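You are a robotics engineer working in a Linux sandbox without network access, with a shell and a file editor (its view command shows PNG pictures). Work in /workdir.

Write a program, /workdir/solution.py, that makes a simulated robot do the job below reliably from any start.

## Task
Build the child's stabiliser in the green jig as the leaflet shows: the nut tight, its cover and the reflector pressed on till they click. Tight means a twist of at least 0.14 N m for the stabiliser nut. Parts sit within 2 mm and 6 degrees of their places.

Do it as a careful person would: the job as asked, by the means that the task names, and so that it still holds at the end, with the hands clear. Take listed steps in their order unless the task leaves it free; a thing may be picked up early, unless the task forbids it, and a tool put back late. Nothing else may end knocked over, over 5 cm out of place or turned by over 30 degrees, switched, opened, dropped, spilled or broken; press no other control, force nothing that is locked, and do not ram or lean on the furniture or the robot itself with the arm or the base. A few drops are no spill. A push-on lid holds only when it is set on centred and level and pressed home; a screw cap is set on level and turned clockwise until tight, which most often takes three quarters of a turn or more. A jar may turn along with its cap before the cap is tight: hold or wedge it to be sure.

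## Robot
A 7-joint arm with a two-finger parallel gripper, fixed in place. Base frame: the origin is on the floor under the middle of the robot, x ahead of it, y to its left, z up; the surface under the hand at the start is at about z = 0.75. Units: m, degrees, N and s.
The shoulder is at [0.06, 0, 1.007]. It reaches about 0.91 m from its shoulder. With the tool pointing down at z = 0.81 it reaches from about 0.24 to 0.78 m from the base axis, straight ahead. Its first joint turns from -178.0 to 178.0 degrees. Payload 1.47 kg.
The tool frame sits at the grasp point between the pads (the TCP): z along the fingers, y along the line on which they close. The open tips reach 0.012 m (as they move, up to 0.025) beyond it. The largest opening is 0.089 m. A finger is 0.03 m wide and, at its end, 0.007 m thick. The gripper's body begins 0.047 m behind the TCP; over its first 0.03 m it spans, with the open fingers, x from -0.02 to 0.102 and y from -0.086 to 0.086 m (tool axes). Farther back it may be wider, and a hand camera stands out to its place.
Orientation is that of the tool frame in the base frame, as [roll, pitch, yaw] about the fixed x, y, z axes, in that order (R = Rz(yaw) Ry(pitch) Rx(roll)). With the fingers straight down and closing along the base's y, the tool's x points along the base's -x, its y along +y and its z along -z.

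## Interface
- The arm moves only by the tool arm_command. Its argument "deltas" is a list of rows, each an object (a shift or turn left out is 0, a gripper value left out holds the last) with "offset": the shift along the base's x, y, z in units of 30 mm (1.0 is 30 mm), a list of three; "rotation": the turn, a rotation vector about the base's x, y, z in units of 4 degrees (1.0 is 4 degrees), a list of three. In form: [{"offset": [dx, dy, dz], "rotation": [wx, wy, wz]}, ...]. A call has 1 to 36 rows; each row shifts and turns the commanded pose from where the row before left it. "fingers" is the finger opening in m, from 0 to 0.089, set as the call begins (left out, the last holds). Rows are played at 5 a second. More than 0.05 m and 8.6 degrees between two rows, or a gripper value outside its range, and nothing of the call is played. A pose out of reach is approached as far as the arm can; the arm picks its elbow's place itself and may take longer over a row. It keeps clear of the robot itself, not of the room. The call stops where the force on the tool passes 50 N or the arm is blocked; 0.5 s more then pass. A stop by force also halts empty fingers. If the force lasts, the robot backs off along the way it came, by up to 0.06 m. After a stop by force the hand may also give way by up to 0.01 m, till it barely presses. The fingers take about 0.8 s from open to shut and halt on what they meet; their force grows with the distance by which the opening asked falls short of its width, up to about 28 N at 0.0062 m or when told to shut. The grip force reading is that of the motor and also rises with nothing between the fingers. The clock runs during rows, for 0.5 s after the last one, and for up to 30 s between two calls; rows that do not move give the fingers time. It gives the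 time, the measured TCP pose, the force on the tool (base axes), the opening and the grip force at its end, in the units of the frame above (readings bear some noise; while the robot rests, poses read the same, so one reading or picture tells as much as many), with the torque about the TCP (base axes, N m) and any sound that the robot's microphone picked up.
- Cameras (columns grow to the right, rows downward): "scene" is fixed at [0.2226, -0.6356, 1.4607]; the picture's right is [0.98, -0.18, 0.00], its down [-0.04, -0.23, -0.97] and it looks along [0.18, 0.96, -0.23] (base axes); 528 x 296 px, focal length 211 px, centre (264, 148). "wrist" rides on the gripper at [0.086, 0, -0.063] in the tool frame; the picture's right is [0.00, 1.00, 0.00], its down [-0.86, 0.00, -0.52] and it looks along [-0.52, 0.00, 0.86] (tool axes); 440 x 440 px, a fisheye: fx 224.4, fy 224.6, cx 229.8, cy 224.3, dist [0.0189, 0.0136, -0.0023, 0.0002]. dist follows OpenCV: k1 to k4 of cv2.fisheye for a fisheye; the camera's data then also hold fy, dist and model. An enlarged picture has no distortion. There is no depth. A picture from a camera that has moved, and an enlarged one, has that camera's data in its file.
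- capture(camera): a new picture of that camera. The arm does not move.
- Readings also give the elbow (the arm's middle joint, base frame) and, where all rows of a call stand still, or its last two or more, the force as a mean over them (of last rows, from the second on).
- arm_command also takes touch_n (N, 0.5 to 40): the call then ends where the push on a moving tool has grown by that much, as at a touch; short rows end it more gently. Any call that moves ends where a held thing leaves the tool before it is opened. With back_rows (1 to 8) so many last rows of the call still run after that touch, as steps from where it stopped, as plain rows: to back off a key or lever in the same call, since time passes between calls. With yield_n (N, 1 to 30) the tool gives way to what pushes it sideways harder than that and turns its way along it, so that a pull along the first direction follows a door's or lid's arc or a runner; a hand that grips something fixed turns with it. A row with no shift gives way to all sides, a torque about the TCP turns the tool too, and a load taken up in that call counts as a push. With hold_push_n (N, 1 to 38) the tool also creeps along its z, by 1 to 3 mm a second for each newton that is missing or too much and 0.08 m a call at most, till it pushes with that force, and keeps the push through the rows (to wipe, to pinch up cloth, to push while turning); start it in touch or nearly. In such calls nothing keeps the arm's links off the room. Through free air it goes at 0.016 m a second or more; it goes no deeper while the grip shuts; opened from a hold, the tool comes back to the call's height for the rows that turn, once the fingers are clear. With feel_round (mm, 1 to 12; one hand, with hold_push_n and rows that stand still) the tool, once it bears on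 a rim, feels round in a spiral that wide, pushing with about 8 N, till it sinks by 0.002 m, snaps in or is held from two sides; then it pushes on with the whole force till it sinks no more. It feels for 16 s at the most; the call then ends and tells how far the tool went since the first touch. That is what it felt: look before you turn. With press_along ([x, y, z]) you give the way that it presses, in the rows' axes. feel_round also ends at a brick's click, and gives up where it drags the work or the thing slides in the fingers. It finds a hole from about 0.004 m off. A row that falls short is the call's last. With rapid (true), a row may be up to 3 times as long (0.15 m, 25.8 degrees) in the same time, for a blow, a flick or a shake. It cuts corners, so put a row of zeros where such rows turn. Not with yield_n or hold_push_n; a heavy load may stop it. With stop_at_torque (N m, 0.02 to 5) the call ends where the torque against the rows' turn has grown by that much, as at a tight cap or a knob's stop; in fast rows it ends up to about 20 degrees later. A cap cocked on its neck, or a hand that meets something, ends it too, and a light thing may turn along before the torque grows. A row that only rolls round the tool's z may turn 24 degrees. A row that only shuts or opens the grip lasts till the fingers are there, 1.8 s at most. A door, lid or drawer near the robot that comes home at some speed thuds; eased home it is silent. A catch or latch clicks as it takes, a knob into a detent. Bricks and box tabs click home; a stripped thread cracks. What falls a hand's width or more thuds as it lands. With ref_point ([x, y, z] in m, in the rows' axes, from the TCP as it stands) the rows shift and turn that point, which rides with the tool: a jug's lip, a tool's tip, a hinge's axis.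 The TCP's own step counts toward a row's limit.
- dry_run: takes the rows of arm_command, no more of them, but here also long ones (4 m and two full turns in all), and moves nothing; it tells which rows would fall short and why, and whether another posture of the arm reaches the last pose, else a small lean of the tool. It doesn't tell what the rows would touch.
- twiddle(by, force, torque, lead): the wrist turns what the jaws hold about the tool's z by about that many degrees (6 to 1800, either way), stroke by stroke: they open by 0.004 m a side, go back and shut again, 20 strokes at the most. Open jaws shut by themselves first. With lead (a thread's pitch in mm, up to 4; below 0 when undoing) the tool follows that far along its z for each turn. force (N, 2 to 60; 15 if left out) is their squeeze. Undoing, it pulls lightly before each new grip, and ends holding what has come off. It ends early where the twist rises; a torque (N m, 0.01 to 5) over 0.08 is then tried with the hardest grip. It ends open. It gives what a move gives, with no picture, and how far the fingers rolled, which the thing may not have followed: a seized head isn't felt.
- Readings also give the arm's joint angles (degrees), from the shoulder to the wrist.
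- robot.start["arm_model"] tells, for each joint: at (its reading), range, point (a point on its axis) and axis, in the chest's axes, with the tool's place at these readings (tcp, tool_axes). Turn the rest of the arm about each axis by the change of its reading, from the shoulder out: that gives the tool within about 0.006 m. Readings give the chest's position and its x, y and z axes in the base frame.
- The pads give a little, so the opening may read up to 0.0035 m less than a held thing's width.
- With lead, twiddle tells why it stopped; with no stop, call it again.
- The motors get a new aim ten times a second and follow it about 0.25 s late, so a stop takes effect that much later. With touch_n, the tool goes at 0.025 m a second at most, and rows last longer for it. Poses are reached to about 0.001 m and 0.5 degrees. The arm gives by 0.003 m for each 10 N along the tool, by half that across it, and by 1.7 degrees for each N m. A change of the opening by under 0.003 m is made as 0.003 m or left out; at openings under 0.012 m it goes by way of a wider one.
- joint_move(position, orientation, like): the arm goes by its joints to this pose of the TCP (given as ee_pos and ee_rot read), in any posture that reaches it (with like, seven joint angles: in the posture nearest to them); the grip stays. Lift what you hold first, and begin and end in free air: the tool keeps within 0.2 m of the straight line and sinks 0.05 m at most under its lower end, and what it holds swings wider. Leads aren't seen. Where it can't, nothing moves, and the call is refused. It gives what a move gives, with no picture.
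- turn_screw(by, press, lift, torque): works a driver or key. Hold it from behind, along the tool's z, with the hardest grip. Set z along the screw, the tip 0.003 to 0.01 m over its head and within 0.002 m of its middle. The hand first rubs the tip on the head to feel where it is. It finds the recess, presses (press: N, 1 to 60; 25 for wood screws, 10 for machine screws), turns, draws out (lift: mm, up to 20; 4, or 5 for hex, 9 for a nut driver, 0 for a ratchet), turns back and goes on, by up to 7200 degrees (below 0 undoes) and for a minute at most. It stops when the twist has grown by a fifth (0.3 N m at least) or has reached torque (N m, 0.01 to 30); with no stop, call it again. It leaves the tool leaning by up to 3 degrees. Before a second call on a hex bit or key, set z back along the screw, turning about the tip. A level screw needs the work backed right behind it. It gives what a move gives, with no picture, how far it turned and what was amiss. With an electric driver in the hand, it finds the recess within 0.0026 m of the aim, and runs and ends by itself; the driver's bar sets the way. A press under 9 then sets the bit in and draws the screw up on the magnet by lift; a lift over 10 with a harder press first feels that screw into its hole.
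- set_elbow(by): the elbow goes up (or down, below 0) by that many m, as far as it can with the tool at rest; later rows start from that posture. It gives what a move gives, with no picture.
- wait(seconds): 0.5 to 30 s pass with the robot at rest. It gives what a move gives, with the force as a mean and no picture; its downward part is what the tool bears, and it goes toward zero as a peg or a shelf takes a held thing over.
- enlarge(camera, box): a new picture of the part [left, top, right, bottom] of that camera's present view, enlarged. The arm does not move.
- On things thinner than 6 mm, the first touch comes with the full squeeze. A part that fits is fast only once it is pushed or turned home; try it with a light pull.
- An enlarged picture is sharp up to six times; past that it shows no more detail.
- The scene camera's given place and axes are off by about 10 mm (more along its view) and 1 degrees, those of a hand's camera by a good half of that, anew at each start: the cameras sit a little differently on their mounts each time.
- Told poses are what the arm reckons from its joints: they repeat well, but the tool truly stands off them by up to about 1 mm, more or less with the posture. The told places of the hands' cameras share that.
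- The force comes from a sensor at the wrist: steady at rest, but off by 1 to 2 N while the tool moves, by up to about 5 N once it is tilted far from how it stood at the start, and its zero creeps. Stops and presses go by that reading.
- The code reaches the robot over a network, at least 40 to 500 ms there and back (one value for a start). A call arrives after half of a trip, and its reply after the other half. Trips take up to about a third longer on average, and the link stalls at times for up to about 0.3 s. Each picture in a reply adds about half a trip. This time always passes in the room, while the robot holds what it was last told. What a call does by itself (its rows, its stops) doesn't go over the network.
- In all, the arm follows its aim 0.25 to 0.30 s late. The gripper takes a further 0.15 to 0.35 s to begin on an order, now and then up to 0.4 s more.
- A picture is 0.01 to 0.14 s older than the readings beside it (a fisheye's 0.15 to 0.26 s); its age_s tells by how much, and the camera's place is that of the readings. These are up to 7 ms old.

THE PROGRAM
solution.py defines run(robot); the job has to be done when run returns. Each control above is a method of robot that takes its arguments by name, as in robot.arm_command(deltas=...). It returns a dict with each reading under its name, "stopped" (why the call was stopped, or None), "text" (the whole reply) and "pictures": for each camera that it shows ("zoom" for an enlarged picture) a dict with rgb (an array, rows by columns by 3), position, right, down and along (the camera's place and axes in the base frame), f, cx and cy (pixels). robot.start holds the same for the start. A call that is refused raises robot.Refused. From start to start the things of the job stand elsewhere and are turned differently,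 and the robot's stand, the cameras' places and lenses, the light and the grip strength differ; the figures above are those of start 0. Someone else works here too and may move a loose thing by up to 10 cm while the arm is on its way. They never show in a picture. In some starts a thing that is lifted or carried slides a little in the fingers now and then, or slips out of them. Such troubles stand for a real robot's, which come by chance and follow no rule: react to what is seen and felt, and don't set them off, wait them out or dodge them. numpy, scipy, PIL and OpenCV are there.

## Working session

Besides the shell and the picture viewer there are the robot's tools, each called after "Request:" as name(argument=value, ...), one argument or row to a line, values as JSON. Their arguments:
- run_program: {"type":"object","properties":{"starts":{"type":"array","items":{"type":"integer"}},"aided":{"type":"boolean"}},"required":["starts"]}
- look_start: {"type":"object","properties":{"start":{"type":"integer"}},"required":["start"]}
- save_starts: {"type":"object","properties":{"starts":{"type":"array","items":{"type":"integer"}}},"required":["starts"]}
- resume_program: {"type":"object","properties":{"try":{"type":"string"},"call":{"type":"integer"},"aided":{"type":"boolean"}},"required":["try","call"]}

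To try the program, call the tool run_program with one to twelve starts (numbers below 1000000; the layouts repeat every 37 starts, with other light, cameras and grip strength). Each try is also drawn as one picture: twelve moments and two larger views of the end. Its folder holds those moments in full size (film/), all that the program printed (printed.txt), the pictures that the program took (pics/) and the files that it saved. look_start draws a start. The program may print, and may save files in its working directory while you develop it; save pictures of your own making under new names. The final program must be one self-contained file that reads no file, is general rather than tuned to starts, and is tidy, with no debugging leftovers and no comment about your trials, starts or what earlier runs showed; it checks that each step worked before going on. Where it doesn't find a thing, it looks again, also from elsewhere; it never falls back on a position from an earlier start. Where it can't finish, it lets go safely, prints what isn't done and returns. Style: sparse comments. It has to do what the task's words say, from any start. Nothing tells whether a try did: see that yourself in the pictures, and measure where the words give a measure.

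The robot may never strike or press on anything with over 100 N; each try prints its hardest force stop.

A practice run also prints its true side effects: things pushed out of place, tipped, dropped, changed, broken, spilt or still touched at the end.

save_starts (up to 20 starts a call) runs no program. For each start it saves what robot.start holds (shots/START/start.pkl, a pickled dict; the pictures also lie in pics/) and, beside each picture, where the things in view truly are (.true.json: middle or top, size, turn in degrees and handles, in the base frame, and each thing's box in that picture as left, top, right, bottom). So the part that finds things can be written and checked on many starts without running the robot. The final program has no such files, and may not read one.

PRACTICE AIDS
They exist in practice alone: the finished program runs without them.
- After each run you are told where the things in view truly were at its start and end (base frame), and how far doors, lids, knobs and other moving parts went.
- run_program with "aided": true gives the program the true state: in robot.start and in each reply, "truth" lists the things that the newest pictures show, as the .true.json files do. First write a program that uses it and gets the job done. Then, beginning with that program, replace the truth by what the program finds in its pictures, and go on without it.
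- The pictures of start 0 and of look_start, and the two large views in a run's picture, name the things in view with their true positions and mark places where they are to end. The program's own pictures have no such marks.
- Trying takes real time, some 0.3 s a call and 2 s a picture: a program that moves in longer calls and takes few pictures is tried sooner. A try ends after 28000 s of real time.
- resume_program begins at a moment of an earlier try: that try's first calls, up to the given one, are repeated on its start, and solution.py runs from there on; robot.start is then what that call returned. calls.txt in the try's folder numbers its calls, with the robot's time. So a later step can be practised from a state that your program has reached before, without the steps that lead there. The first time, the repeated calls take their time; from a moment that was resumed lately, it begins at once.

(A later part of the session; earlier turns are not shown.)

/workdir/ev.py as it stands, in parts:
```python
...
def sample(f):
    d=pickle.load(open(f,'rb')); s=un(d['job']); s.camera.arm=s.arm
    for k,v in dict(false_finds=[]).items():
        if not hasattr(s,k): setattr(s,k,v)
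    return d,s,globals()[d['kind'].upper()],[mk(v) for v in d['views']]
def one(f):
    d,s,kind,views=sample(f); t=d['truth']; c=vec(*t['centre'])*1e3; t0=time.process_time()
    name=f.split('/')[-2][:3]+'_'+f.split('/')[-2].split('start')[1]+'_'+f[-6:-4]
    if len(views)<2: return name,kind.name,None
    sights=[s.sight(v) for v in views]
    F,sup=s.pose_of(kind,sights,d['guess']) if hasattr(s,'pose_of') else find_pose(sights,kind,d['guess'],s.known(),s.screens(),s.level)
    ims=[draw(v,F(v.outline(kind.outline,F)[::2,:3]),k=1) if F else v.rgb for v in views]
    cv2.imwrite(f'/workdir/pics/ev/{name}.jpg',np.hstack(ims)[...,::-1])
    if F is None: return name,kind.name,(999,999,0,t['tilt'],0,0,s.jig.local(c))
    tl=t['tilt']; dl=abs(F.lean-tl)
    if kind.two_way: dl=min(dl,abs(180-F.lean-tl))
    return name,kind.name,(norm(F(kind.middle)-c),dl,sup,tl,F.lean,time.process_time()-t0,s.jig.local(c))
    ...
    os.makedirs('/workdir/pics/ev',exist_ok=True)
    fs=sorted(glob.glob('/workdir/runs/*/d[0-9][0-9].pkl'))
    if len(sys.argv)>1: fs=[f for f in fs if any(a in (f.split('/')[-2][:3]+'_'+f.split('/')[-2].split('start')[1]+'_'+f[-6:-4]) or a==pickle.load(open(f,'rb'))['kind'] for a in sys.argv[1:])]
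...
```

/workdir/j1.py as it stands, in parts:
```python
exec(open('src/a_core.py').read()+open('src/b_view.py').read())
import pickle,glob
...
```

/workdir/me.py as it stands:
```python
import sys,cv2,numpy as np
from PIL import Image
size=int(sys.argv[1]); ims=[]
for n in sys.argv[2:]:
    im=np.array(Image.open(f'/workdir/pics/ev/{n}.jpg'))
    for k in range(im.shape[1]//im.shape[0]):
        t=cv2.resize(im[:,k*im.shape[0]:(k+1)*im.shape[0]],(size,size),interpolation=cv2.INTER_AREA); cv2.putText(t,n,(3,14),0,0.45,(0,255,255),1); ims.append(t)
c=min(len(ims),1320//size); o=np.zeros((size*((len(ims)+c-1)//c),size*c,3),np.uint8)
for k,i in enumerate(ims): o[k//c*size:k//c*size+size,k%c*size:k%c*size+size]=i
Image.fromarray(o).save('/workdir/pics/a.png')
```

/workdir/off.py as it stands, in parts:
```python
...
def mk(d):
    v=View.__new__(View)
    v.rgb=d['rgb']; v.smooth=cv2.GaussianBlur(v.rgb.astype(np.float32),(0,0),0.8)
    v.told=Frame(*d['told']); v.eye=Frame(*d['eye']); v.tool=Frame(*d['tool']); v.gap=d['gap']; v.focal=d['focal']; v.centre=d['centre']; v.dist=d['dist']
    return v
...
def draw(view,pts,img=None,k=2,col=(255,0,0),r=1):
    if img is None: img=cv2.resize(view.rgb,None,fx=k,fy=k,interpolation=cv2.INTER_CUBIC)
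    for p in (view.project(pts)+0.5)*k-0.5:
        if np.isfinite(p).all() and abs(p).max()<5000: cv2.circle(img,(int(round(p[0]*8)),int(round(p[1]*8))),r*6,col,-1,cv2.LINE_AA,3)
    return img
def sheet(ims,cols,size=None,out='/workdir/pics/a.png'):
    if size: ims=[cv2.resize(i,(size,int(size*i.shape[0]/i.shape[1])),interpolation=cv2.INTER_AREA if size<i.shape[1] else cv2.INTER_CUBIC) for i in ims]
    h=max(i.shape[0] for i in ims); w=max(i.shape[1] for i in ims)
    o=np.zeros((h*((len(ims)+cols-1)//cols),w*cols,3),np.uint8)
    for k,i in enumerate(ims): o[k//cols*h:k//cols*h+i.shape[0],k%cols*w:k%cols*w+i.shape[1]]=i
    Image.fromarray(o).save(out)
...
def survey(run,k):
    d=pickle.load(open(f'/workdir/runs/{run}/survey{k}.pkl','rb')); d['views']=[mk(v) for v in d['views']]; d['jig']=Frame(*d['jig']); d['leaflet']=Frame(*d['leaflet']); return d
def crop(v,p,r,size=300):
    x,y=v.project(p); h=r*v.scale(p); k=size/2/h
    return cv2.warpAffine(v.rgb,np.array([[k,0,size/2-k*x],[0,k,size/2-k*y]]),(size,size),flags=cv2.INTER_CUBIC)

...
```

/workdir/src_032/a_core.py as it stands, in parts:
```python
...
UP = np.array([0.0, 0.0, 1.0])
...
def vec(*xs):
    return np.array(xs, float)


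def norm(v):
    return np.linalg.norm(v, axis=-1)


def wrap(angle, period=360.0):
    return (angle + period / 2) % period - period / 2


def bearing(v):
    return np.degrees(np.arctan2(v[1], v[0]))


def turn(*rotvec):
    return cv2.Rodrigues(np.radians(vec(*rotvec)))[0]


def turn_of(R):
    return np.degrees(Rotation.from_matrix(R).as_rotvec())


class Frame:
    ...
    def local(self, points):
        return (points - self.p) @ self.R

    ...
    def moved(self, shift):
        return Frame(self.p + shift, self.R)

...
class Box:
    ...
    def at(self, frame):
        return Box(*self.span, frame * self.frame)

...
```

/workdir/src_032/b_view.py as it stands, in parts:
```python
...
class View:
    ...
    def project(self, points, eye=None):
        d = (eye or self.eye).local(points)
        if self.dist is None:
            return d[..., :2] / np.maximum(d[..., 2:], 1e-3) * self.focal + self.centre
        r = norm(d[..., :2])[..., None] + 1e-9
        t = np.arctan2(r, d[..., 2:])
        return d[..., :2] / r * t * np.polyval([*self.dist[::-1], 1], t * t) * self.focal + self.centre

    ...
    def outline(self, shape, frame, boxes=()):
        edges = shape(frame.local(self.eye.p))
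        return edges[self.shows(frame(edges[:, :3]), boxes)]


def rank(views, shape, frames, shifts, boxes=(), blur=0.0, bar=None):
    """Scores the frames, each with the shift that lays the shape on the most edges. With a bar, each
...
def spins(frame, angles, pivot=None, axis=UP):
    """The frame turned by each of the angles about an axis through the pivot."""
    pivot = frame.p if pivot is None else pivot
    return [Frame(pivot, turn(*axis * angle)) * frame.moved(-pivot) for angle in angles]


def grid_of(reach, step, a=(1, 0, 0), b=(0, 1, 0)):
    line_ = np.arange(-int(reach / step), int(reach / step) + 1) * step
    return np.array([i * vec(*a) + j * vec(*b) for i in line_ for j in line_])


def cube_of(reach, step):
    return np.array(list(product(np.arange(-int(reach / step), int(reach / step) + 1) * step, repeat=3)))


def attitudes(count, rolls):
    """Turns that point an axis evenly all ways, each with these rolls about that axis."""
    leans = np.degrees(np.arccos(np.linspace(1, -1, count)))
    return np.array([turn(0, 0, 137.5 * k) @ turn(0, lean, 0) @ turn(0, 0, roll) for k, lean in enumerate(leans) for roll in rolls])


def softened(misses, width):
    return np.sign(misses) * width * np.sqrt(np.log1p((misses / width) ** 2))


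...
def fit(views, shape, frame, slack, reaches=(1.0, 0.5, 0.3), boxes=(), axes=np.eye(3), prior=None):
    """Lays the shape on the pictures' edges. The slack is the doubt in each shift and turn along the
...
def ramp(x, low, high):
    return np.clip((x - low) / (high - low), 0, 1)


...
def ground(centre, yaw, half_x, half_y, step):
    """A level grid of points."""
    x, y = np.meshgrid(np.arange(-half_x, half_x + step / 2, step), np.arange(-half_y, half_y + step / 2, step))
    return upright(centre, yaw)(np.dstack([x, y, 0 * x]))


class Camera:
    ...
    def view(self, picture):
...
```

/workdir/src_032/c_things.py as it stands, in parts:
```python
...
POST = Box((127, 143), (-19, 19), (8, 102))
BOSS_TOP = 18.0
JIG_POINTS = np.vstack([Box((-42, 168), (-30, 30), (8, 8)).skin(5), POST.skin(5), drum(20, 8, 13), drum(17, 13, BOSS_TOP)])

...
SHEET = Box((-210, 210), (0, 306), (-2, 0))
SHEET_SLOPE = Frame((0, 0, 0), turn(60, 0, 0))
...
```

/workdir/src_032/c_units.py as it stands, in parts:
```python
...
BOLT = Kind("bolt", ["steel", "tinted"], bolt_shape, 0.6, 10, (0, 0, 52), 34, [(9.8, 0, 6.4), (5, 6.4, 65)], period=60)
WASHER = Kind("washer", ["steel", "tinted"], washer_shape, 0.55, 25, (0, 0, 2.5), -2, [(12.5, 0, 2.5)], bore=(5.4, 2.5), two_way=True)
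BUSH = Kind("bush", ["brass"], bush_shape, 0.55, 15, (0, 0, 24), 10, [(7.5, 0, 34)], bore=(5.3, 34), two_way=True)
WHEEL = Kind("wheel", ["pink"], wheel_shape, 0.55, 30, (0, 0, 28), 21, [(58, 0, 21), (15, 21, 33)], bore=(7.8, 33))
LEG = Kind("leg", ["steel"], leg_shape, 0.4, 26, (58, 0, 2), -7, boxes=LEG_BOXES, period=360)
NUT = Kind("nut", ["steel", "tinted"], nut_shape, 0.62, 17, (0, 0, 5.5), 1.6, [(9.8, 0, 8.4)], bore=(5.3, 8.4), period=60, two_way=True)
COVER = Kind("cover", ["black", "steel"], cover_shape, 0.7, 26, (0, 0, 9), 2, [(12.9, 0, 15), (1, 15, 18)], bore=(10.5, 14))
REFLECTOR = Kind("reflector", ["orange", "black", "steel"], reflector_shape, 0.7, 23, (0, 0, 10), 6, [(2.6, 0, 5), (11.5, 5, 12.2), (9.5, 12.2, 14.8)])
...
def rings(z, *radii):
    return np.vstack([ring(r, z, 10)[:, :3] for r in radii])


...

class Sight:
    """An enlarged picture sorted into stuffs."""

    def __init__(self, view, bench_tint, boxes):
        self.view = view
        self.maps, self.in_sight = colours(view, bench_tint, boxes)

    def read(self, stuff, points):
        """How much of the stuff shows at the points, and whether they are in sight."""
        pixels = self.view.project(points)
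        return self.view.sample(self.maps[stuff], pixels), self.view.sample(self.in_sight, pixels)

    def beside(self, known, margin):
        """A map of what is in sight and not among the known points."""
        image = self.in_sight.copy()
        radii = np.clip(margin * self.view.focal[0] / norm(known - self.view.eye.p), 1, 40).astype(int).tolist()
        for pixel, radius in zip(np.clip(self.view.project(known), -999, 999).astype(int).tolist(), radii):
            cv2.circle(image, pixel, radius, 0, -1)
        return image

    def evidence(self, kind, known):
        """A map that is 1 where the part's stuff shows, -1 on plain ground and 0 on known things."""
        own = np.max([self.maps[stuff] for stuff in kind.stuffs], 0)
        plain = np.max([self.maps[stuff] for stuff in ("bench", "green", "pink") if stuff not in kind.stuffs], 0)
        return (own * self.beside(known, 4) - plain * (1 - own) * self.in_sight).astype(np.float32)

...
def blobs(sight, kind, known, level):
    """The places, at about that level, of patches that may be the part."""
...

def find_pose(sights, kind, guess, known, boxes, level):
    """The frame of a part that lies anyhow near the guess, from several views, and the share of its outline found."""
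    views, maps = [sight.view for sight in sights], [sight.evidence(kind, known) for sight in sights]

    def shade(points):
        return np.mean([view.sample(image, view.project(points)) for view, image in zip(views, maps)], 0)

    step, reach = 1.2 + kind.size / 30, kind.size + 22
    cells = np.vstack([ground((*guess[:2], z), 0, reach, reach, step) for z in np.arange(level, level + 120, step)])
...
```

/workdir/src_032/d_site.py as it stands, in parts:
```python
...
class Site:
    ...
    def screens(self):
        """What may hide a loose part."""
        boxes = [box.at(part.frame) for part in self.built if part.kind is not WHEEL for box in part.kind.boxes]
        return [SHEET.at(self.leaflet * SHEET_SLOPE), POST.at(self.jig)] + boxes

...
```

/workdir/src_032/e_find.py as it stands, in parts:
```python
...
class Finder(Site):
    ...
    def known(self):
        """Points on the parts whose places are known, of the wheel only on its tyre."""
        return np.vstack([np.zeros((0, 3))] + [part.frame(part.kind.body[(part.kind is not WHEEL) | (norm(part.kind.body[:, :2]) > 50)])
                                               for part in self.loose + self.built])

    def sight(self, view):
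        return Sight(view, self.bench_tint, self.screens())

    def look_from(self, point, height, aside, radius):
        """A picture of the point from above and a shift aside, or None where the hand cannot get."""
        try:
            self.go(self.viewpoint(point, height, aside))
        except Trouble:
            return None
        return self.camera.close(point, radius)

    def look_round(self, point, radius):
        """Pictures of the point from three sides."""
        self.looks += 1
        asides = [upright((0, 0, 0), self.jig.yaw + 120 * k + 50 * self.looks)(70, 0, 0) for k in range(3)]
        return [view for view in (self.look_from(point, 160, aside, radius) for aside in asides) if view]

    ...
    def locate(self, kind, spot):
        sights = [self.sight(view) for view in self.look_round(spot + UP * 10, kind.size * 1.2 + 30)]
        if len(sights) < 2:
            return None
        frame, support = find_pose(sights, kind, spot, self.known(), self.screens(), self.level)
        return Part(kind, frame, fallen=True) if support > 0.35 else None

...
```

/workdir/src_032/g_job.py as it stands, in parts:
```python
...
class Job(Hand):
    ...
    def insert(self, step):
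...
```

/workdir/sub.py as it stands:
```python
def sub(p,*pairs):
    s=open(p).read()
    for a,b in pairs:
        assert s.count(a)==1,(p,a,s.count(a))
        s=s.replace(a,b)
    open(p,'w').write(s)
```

View /workdir/pics/a.png

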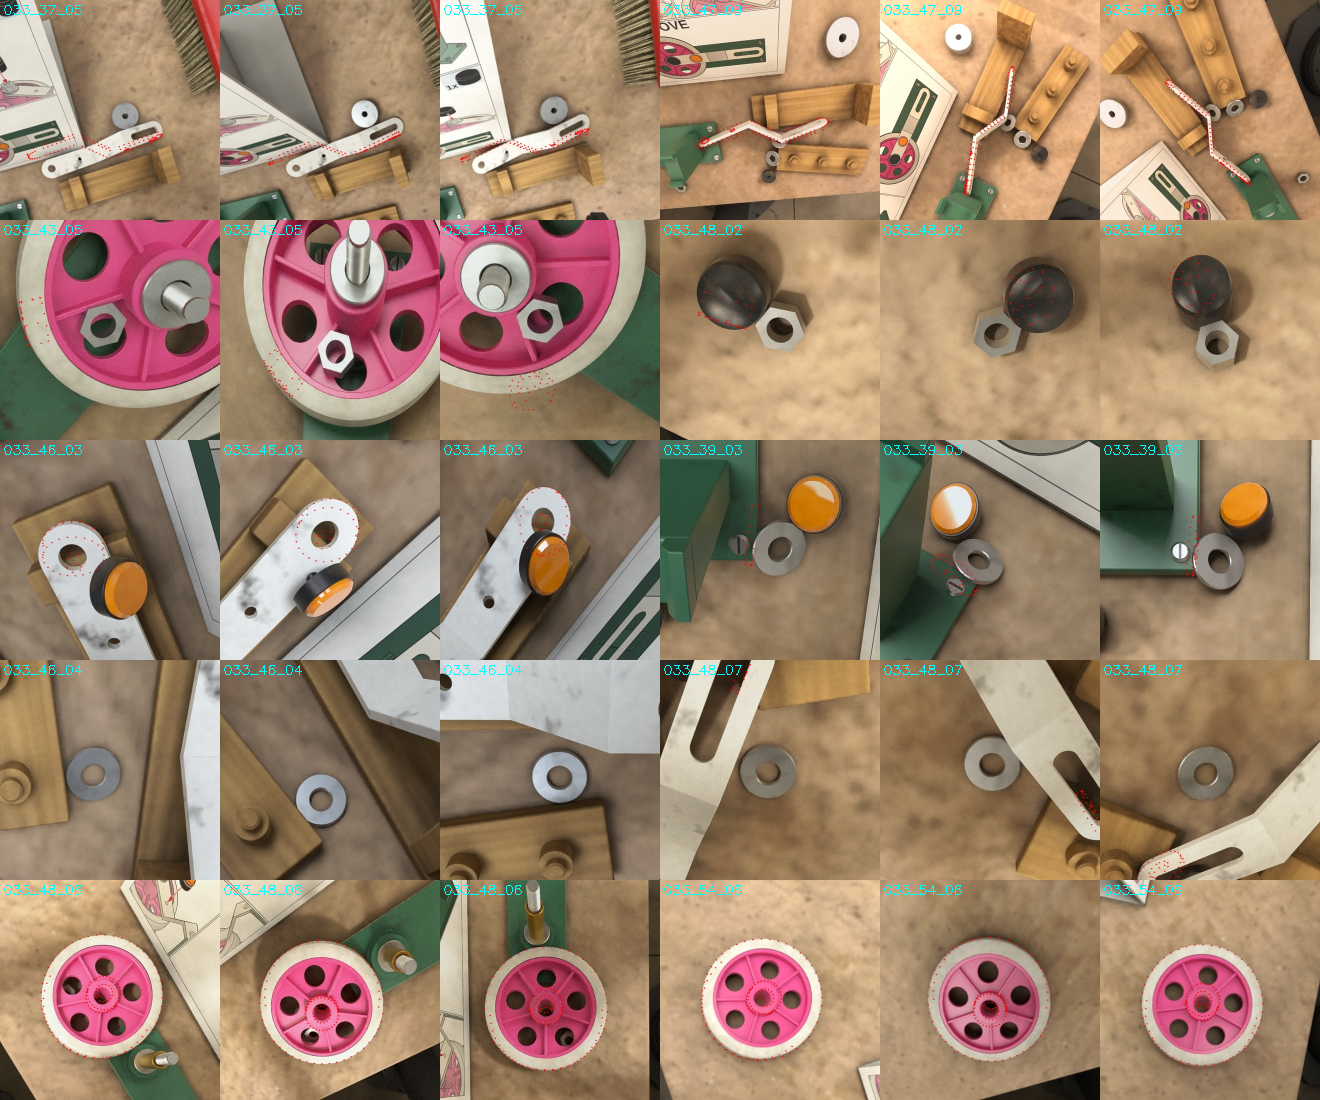

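```bash
cd /workdir && python3 - <<'E'
from sub import sub
s=open('src/c_units.py').read()
i=s.index('def find_pose(')
new='''def attitudes(kind):
    """The turns in which a part may have come to lie."""
    if kind is LEG:
        return np.array([turn(0, 0, yaw) @ turn(0, pitch, 0) @ turn(roll, 0, 0)
                         for yaw, pitch, roll in product(range(0, 360, 5), range(-28, 29, 7), (0, 18, -18, 90, -90, 180))])
    lowest = 0.5 if kind is WHEEL else -0.3 if kind is BOLT else -0.1 if kind.two_way else -1
    leans = np.degrees(np.arccos(np.linspace(1, lowest, int(min(0.75 * kind.size ** 2, 600) * (1 - lowest)))))
    return np.array([turn(0, 0, 137.5 * k) @ turn(0, lean, 0) @ turn(0, 0, roll)
                     for k, lean in enumerate(leans) for roll in range(0, 60, 20 if kind is NUT else 60)])


def rough_poses(shade, kind, guess, level):
    """For each patch of space near the guess that looks like the part in all views, the frames that fill it best."""
    step, reach = 1.2 + kind.size / 30, kind.size + 22
    corner = vec(*guess[:2] - reach - 2 * kind.size, level - 2 * kind.size)
    shape = ((vec(*guess[:2] + reach + 2 * kind.size, level + 120 + 2 * kind.size) - corner) / step).astype(int)
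    cells = corner + step * np.indices(shape).reshape(3, -1).T
    inside = (np.abs(cells - vec(*guess[:2], level + 60)) < (reach + kind.size, reach + kind.size, 64)).all(1)
    volume = np.full(len(cells), -1, np.float32)
    volume[inside] = np.concatenate([shade(chunk) for chunk in np.array_split(cells[inside], 40)])
    cells = cells[(volume > 0.55) & (norm((cells - guess)[:, :2]) < reach) & (cells[:, 2] > level)]
    strides, centre, turns = (shape[1] * shape[2], shape[2], 1), kind.body.mean(0), attitudes(kind)
    bodies = np.round((kind.body[::len(kind.body) // 60 + 1] - centre) @ turns.transpose(0, 2, 1) / step).astype(int) @ strides
    for _ in range(3):
        if len(cells) < 10:
            return
        middle = cells[np.argmax(cKDTree(cells).query_ball_point(cells, min(kind.size, 12), return_length=True))]
        for _ in range(6):
            middle = cells[norm(cells - middle) < 1.3 * kind.size].mean(0)
        cells = cells[norm(cells - middle) > 1.2 * kind.size]
        places = middle + cube_of(kind.size / 4, step)
        indices = np.round((places - corner) / step).astype(int) @ strides
        fills = np.array([volume[indices[:, None] + body].mean(1) for body in bodies]) - norm(places - middle) / kind.size / 10
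        yield [Frame(places[fills[k].argmax()] - turns[k] @ centre, turns[k]) for k in np.argsort(-fills.max(1))[:200]]


def find_pose(sights, kind, guess, known, boxes, floor):
    """The frame of a part that lies anyhow near the guess, from several views, and the share of its outline found."""
    views, maps = [sight.view for sight in sights], [sight.evidence(kind, known) for sight in sights]

    def shade(points):
        return np.mean([view.sample(image, view.project(points[None])) for view, image in zip(views, maps)], 0)[0]

    def gap_under(frame):
        points = frame(kind.body)
        return (points - floor(points))[:, 2].min()

    def judge(frame, slack, bonus):
        frame, support = max((fit(views, kind.outline, frame, slack, reaches, boxes, frame.R)
                              for reaches in ((2.5, 1.5, 1.0, 0.6, 0.4), (0.8, 0.6, 0.5, 0.4))), key=lambda f: f[1])
        count = sum(len(view.outline(kind.outline, frame, boxes)) for view in views)
        merit = (support - 0.25) * count * (0.6 + shade(frame(kind.body)).mean())
        return bonus * merit * ramp(gap_under(frame), -12, -5), support, frame

    fits, spin = [(0.0, 0.0, None)], 15 * bool(kind.period)
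    for frames in rough_poses(shade, kind, guess, floor(guess - 1000)[2]):
        frames, tried = rank(views, kind.outline, frames, cube_of(4.8, 1.2), boxes, 0.8, 0.3), []
        for frame in [frame for frame in frames if abs(frame.R[2, 2]) > 0.999][:2] + frames:
            if len(tried) < 8 and all(norm(turn_of(frame.R @ other.R.T)) > 12 if kind is LEG else frame.R[:, 2] @ other.R[:, 2] < 0.985
                                      for other in tried):
                tried.append(frame)
                fits.append(judge(frame, (3, 3, 3, 10, 10, spin), 1))
        for _, _, frame in sorted(fits[-len(tried):], key=lambda f: -f[0])[:3]:
            off = wrap(frame.lean, 180)
            if abs(off) < 14 and kind is not LEG:
                frame = spins(frame, (-off,), frame(kind.middle), turn(0, 0, bearing(frame.R[:, 2]))[:, 1])[0]
                if gap_under(frame) < 10:
                    fits.append(judge(frame.moved(-UP * gap_under(frame)), (3, 3, 0.1, 0, 0, spin), 1.2))
        if max(support for _, support, _ in fits) > 0.62:
            break
    _, support, frame = max(fits, key=lambda f: f[0])
    if support and kind.two_way and frame.lean > 90:
        frame = frame * Frame(2 * kind.middle, turn(0, 180, 0))
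    return frame, support
'''
open('src/c_units.py','w').write(s[:i]+new)
s=open('src/b_view.py').read()
i=s.index('def attitudes('); j=s.index('def softened')
open('src/b_view.py','w').write(s[:i]+s[j:])
sub('src/c_units.py',('''        own = np.max([self.maps[stuff] for stuff in kind.stuffs], 0)
''','''        free = self.beside(known, 4)
        own = np.max([self.maps[stuff] * (self.in_sight if stuff in ("pink", "orange") else free) for stuff in kind.stuffs], 0)
'''),('''        return (own * self.beside(known, 4) - plain * (1 - own) * self.in_sight).astype(np.float32)''',
'''        return (own - plain * (1 - own) * self.in_sight).astype(np.float32)'''))
sub('src/c_things.py',('''JIG_POINTS =''','''SCREWS = vec((-33, -21, 8), (-33, 21, 8), (159, -21, 8), (159, 21, 8))
JIG_POINTS ='''))
sub('src/e_find.py',('''        return np.vstack([np.zeros((0, 3))] + [part.frame(part.kind.body[(part.kind is not WHEEL) | (norm(part.kind.body[:, :2]) > 50)])
                                               for part in self.loose + self.built])''','''        return np.vstack([self.jig(SCREWS)] + [part.frame(part.kind.body[(part.kind is not WHEEL) | (norm(part.kind.body[:, :2]) > 46)])
                                               for part in self.loose + self.built])'''),
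('self.known(), self.screens(), self.level)','self.known(), self.screens(), self.on_ground)'),
('''self.look_from(point, 160, aside, radius)''','''self.look_from(point, 115 + 1.25 * radius, aside, radius)'''))
sub('ev.py',("s.screens(),s.level)","s.screens(),s.on_ground)"),("    return d,s,globals()","""    s.fakes=[p for p in s.loose if p.kind.from_above is None]
    s.loose=[p for p in s.loose if p.kind.from_above is not None or p.kind.name not in ('leg','wheel')]
    return d,s,globals()"""),("if len(views)<2:","if len(views)<2 or c[2]<700:"))
E
python3 - <<'E'
exec(open('/workdir/ev.py').read().split("if __name__")[0])
d,s,kind,views=sample('/workdir/runs/033_start39/d03.pkl')
ims=[draw(v,s.jig(SCREWS),k=1,r=3) for v in views]
d,s,kind,views=sample('/workdir/runs/033_start48/d06.pkl')
ims+=[draw(v,s.jig(SCREWS),k=1,r=3) for v in views]
sheet(ims,3,400)
E
(time python3 ev.py) > ev.out 2>&1 &
```

```text
(no output)
```

View /workdir/pics/a.png

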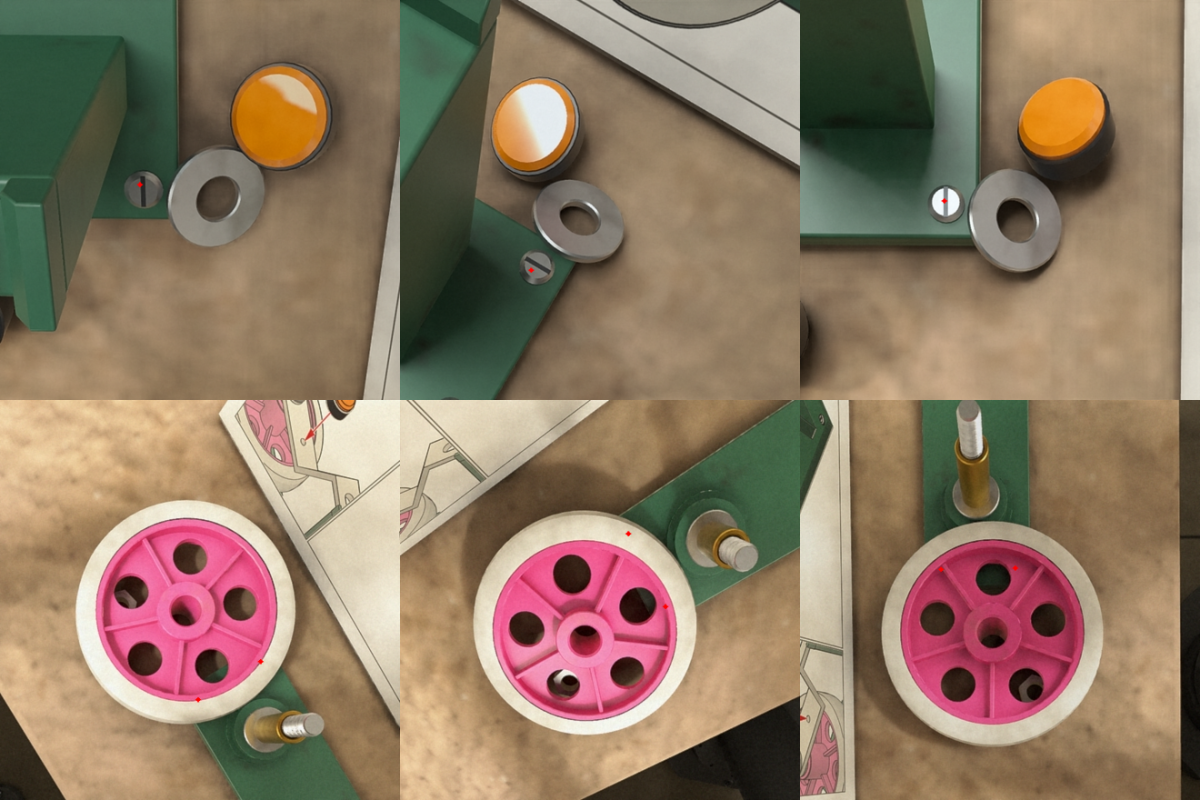

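```bash
cd /workdir && sleep 420; cat ev.out
```

```text
033_44_03 cover err 1.4 dl 172 sup 0.39 true 0 est 172 [-46.  12.  50.]
033_46_09 cover err 7.8 dl 14 sup 0.32 true 90 est 104 [-150.  -73.   13.]
033_51_05 cover err 0.7 dl 153 sup 0.39 true 0 est 153 [-169.   -5.    9.]
033_56_01 cover err 2.5 dl 180 sup 0.44 true 180 est 0 [-98.   1.   9.]
033_39_04 leg err 4.1 dl 0 sup 0.58 true 90 est 90 [231. -17.  17.]
033_48_02 nut err 22.7 dl 66 sup 0.35 true 0 est 66 [-111.  -39.    4.]
033_46_03 reflector err 2.8 dl 84 sup 0.65 true 48 est 132 [230.  34.  30.]
033_51_01 reflector err 0.6 dl 31 sup 0.50 true 135 est 166 [26.  1. 46.]
033_47_03 washer err 6.1 dl 24 sup 0.32 true 90 est 66 [254.   8.  12.]
033_48_07 washer err 39.0 dl 82 sup 0.35 true 0 est 82 [243. -35.   1.]
033_48_06 wheel err 8.2 dl 179 sup 0.44 true 180 est 1 [-75.  -8.  16.]
033_54_06 wheel err 8.1 dl 178 sup 0.37 true 180 est 2 [-247.    0.   13.]
bush 3 / 3 sup [0.75 0.81 0.81] cpu 4.9
cover 5 / 9 sup [0.55 0.56 0.59 0.6  0.64] cpu 22.0
leg 11 / 12 sup [0.53 0.58 0.6  0.6  0.61 0.61] cpu 26.3
nut 8 / 9 sup [0.62 0.67 0.68 0.72 0.77 0.8 ] cpu 11.7
reflector 8 / 10 sup [0.63 0.7  0.72 0.74 0.77 0.78] cpu 19.1
washer 17 / 19 sup [0.55 0.59 0.6  0.61 0.62 0.63] cpu 13.0
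wheel 4 / 6 sup [0.43 0.44 0.46 0.51] cpu 28.3

real	6m38.777s
user	12m52.139s
sys	0m3.687s
```

```bash
cd /workdir && python3 me.py 220 033_44_03 033_46_09 033_51_05 033_56_01 033_46_03 033_51_01 033_47_03 033_48_07
```

```text
(no output)
```

View /workdir/pics/a.png

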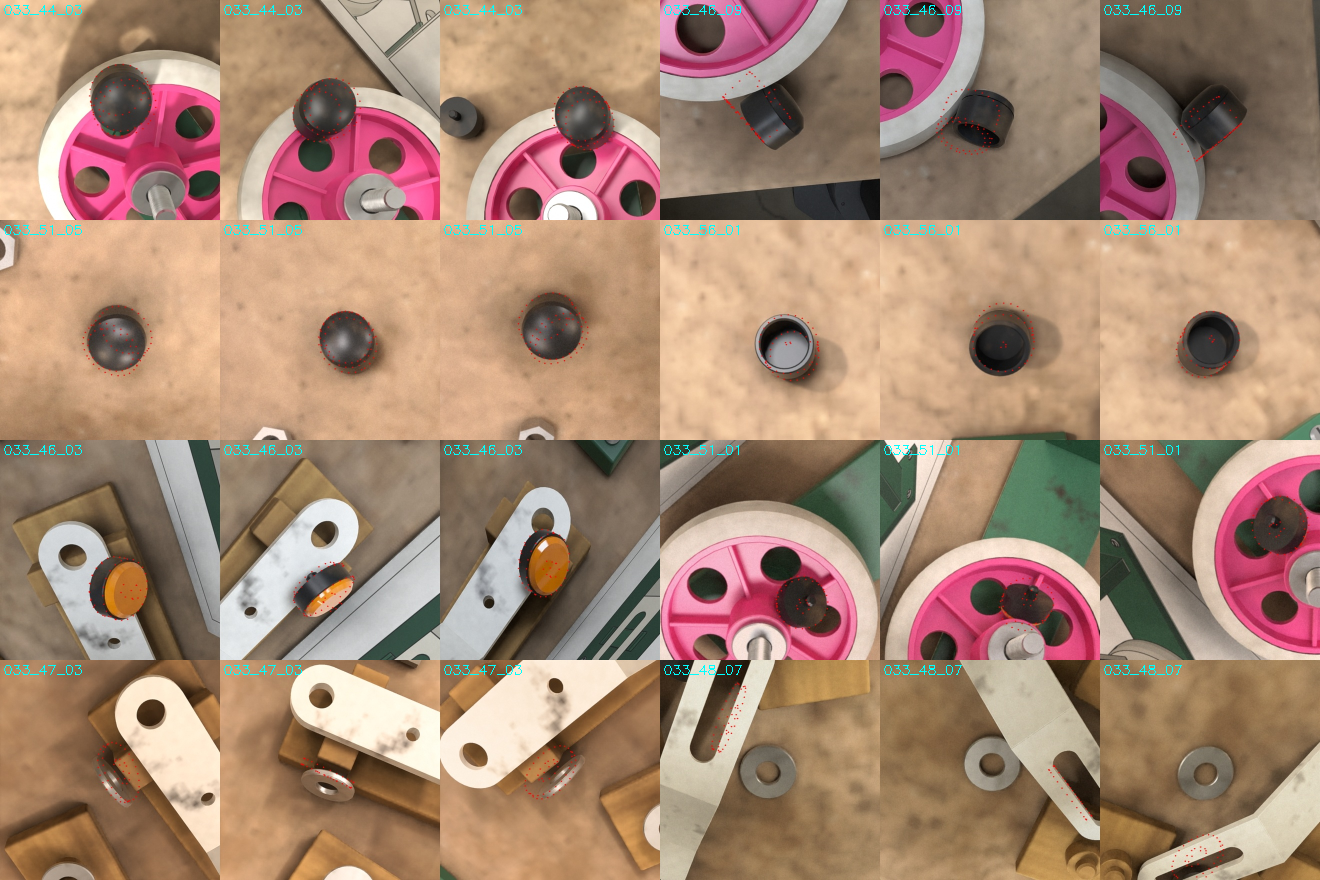

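```bash
cd /workdir && python3 - <<'E'
from sub import sub
s=open('src/c_units.py').read()
i=s.index('def find_pose(')
new='''def resting_poses(views, shade, kind, guess, boxes, floor):
    """For each way in which the part can rest on level ground, the frame near the guess that suits the views best."""
    spots = floor(guess + grid_of(kind.size / 2 + 22, 1.0))
    for lean in RESTS[kind]:
        turns = [turn(0, 0, yaw) @ turn(0, lean, 0) for yaw in (range(0, 360, 8) if lean % 180 else range(0, kind.period or 1, 8))]
        frames = [Frame(guess - R @ kind.middle * (1, 1, 0) - UP * (kind.body @ R[2]).min(), R) for R in turns]
        shifts = spots - guess
        fills = np.mean([shade(point + shifts) for frame in frames[::9] for point in frame(kind.body[::len(kind.body) // 20])], 0)
        shifts = shifts[fills > 0.6 * fills.max()]
        if len(shifts):
            yield rank(views, kind.outline, frames, shifts, boxes, 0.6, 0.3)[0]


def find_pose(sights, kind, guess, known, boxes, floor):
    """The frame of a part that lies anyhow near the guess, from several views, and the share of its outline found."""
    views, maps = [sight.view for sight in sights], [sight.evidence(kind, known) for sight in sights]
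    fits, spin = [(0.0, 0.0, None)], 15 * bool(kind.period)

    def shade(points):
        return np.mean([view.sample(image, view.project(points[None])) for view, image in zip(views, maps)], 0)[0]

    def lens_agrees(sight, frame):
        front = frame.local(sight.view.eye.p)[2] > 10
        orange = sight.read("orange", frame(rings(14 if front else 5, 4, 8)))[0].mean()
        return orange if front else 1 - orange

    def judge(frame, slack, axes, bonus=1.0):
        frame, support = max((fit(views, kind.outline, frame, slack, reaches, boxes, axes)
                              for reaches in ((2.5, 1.5, 1.0, 0.6, 0.4), (0.8, 0.6, 0.5, 0.4))), key=lambda f: f[1])
        points = frame(kind.body)
        merit = (support - 0.25) * sum(len(view.outline(kind.outline, frame, boxes)) for view in views) * (0.6 + shade(points).mean())
        merit *= bonus * ramp((points - floor(points))[:, 2].min(), -12, -5)
        if kind is REFLECTOR:
            merit *= 0.2 + np.mean([lens_agrees(sight, frame) for sight in sights])
        fits.append((merit, support, frame))

    for frame in resting_poses(views, shade, kind, guess, boxes, floor):
        judge(frame, (3, 3, 0.15, 0, 0, 8 * bool(kind.period or frame.lean % 180 > 1)), np.eye(3), 1.25)
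        judge(frame, (3, 3, 3, 10, 10, spin), frame.R)
    for frames in rough_poses(shade, kind, guess, floor(guess - 1000)[2]):
        if max(fits, key=lambda f: f[0])[1] > 0.65:
            break
        tried = []
        for frame in rank(views, kind.outline, frames, cube_of(6, 1.2), boxes, 0.8, 0.3):
            if len(tried) < 8 and all(norm(turn_of(frame.R @ other.R.T)) > 12 if kind is LEG else frame.R[:, 2] @ other.R[:, 2] < 0.985
                                      for other in tried):
                tried.append(frame)
                judge(frame, (3, 3, 3, 10, 10, spin), frame.R)
    _, support, frame = max(fits, key=lambda f: f[0])
    if support and kind.two_way and frame.lean > 90:
        frame = frame * Frame(2 * kind.middle, turn(0, 180, 0))
    return frame, support
'''
open('src/c_units.py','w').write(s[:i]+new)
sub('src/c_units.py',('''        middle = cells[np.argmax(cKDTree(cells).query_ball_point(cells, min(kind.size, 12), return_length=True))]
''','''        crowd = cKDTree(cells).query_ball_point(cells, min(kind.size, 12), return_length=True)
        middle = cells[np.argmax(crowd * np.exp(-(2 * norm((cells - guess)[:, :2]) / reach) ** 2))]
'''),("places = middle + cube_of(kind.size / 4, step)","places = middle + cube_of(kind.size / 4 - 3, step)"),
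('''class Sight:''','''# The leans at which a part stays on level ground.
RESTS = {BOLT: (0, 94), WASHER: (0,), BUSH: (0, 90), WHEEL: (0,), LEG: (), NUT: (0, 90), COVER: (0, 90, 180), REFLECTOR: (0, 29, 180)}


class Sight:'''))
sub('src/b_view.py',("np.arange(-int(reach / step), int(reach / step) + 1) * step, repeat=3","np.arange(-int(reach / step), int(reach / step) + 1) * step, repeat=3"))
E
(time python3 ev.py) > ev.out 2>&1; cat ev.out
```

```text
Still running in the background as job /tmp/bash_jobs.1000/c89498d42260 (pid 7773).
```

```bash
cd /workdir && cat > t16.py <<'E'
exec(open('/workdir/off.py').read())
for f in sorted(glob.glob('runs/03[23]*/survey0.pkl')):
    d=survey(f.split('/')[1],0); jig=d['jig']
    sights=[Sight(v,d['tint'],[SHEET.at(d['leaflet']*SHEET_SLOPE),POST.at(jig)]) for v in d['views']]
    spots=ground(jig(50,-130,0),jig.yaw,300,80,3.0)
    b=np.max([np.prod(s.read('bench',spots),0) for s in sights],0)>0.5
    v=jig.local(spots)[:,0,1]
    print(f.split('/')[1],[round(v[np.argmax(b[:,k:k+40].mean(1)>0.5)]) for k in range(0,200,40)],round(jig.yaw,1))
E
python3 t16.py; cat ev.out
```

```text
032_start0 [-117, -120, -120, -120, -120] -44.9
032_start11 [-192, -183, -153, -168, -159] -44.9
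032_start12 [-120, -138, -159, -210, -210] -45.0
032_start14 [-120, -120, -150, -201, -210] -45.2
032_start7 [-120, -120, -120, -120, -120] -45.0
032_start9 [-120, -120, -144, -207, -210] -44.9
033_start37 [-117, -150, -186, -210, -210] -44.8
033_start39 [-120, -120, -120, -210, -210] -45.0
033_start40 [-153, -156, -135, -180, -210] -44.8
033_start43 [-156, -162, -192, -210, -210] -135.0
033_start44 [-117, -144, -198, -210, -210] -44.8
033_start46 [-120, -120, -141, -201, -210] -45.0
033_start47 [-159, -150, -123, -120, -120] -44.9
033_start48 [-117, -120, -165, -210, -210] -44.9
033_start51 [-120, -120, -144, -189, -210] -45.0
033_start52 [-204, -210, -174, -171, -210] -45.0
033_start54 [-120, -123, -147, -165, -201] -44.9
033_start56 [-120, -120, -180, -210, -210] -44.9
033_39_04 leg err 4.1 dl 0 sup 0.58 true 90 est 90 [231. -17.  17.]
033_48_02 nut err 25.2 dl 81 sup 0.37 true 0 est 81 [-111.  -39.    4.]
033_51_01 reflector err 0.6 dl 31 sup 0.49 true 135 est 166 [26.  1. 46.]
033_48_06 wheel err 7.2 dl 175 sup 0.36 true 180 est 5 [-75.  -8.  16.]
033_54_06 wheel err 6.8 dl 178 sup 0.38 true 180 est 2 [-247.    0.   13.]
bush 3 / 3 sup [0.71 0.79 0.81] cpu 9.2
cover 9 / 9 sup [0.46 0.5  0.53 0.53 0.55 0.59] cpu 39.2
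leg 11 / 12 sup [0.52 0.58 0.58 0.6  0.6  0.61] cpu 39.4
nut 8 / 9 sup [0.63 0.7  0.71 0.72 0.77 0.8 ] cpu 18.2
reflector 9 / 10 sup [0.52 0.65 0.65 0.68 0.73 0.74] cpu 32.1
washer 19 / 19 sup [0.55 0.6  0.62 0.62 0.63 0.63] cpu 18.6
wheel 4 / 6 sup [0.41 0.45 0.47 0.5 ] cpu 43.0

real	9m53.726s
user	19m11.899s
sys	0m5.515s
```

```bash
cd /workdir && python3 - <<'E'
exec(open('/workdir/ev.py').read().split("if __name__")[0])
d,s,kind,views=sample('/workdir/runs/033_start48/d02.pkl')
print([(p.kind.name,s.jig.local(p.middle).round()) for p in s.loose], s.jig.local(d['guess']))
ims=[]
for v in views:
    x=s.sight(v); ims.append(np.repeat(((x.evidence(kind,s.known())+1)*127).astype(np.uint8)[...,None],3,2))
# blobs in the wide views
for f in sorted(glob.glob('/workdir/runs/*/d[0-9][0-9].pkl')):
    d,s,kind,views=sample(f); c=vec(*d['truth']['centre'])*1e3
    if c[2]<700: continue
    w=mk(d['wide']); x=s.sight(w); spot=w.eye.p+(c-w.eye.p)*(s.level+8-w.eye.p[2])/(c[2]-w.eye.p[2])
    b=np.array(list(blobs(x,kind,s.known(),s.level+8))).reshape(-1,3); e=norm(b-spot).min(initial=999)
    if e>kind.size/2+10:
        print(f[-22:],kind.name,len(b),round(e),s.jig.local(c).round(),d['truth']['tilt'])
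        ims.append(crop(w,c,kind.size+40,440)); w.rgb=np.repeat(((x.evidence(kind,s.known())+1)*127).astype(np.uint8)[...,None],3,2); ims.append(crop(w,c,kind.size+40,440))
ims.insert(3,ims[0]*0)
sheet(ims,8,165)
E
```

```text
[('washer', array([387., -50.,  21.])), ('washer', array([342., -51.,  21.])), ('wheel', array([-345.,  112.,   16.])), ('leg', array([323.,  27.,  40.])), ('cover', array([-108.,  -35.,    9.])), ('reflector', array([297., -12.,   7.]))] [-109.9   -42.11    0.  ]
ns/033_start39/d03.pkl washer 2 176 [163.  39.   6.] 23
ns/033_start39/d05.pkl washer 3 121 [306. -54.  11.] 180
ns/033_start40/d08.pkl washer 0 999 [566.  52.  12.] 90
ns/033_start44/d04.pkl washer 0 999 [262.  80.  10.] 60
ns/033_start46/d03.pkl reflector 4 87 [230.  34.  30.] 48
ns/033_start46/d09.pkl cover 0 999 [-150.  -73.   13.] 90
ns/033_start48/d02.pkl nut 1 24 [-111.  -39.    4.] 0
ns/033_start48/d07.pkl washer 0 999 [243. -35.   1.] 0
ns/033_start54/d01.pkl cover 0 999 [-236.  -85.    9.] 180
```

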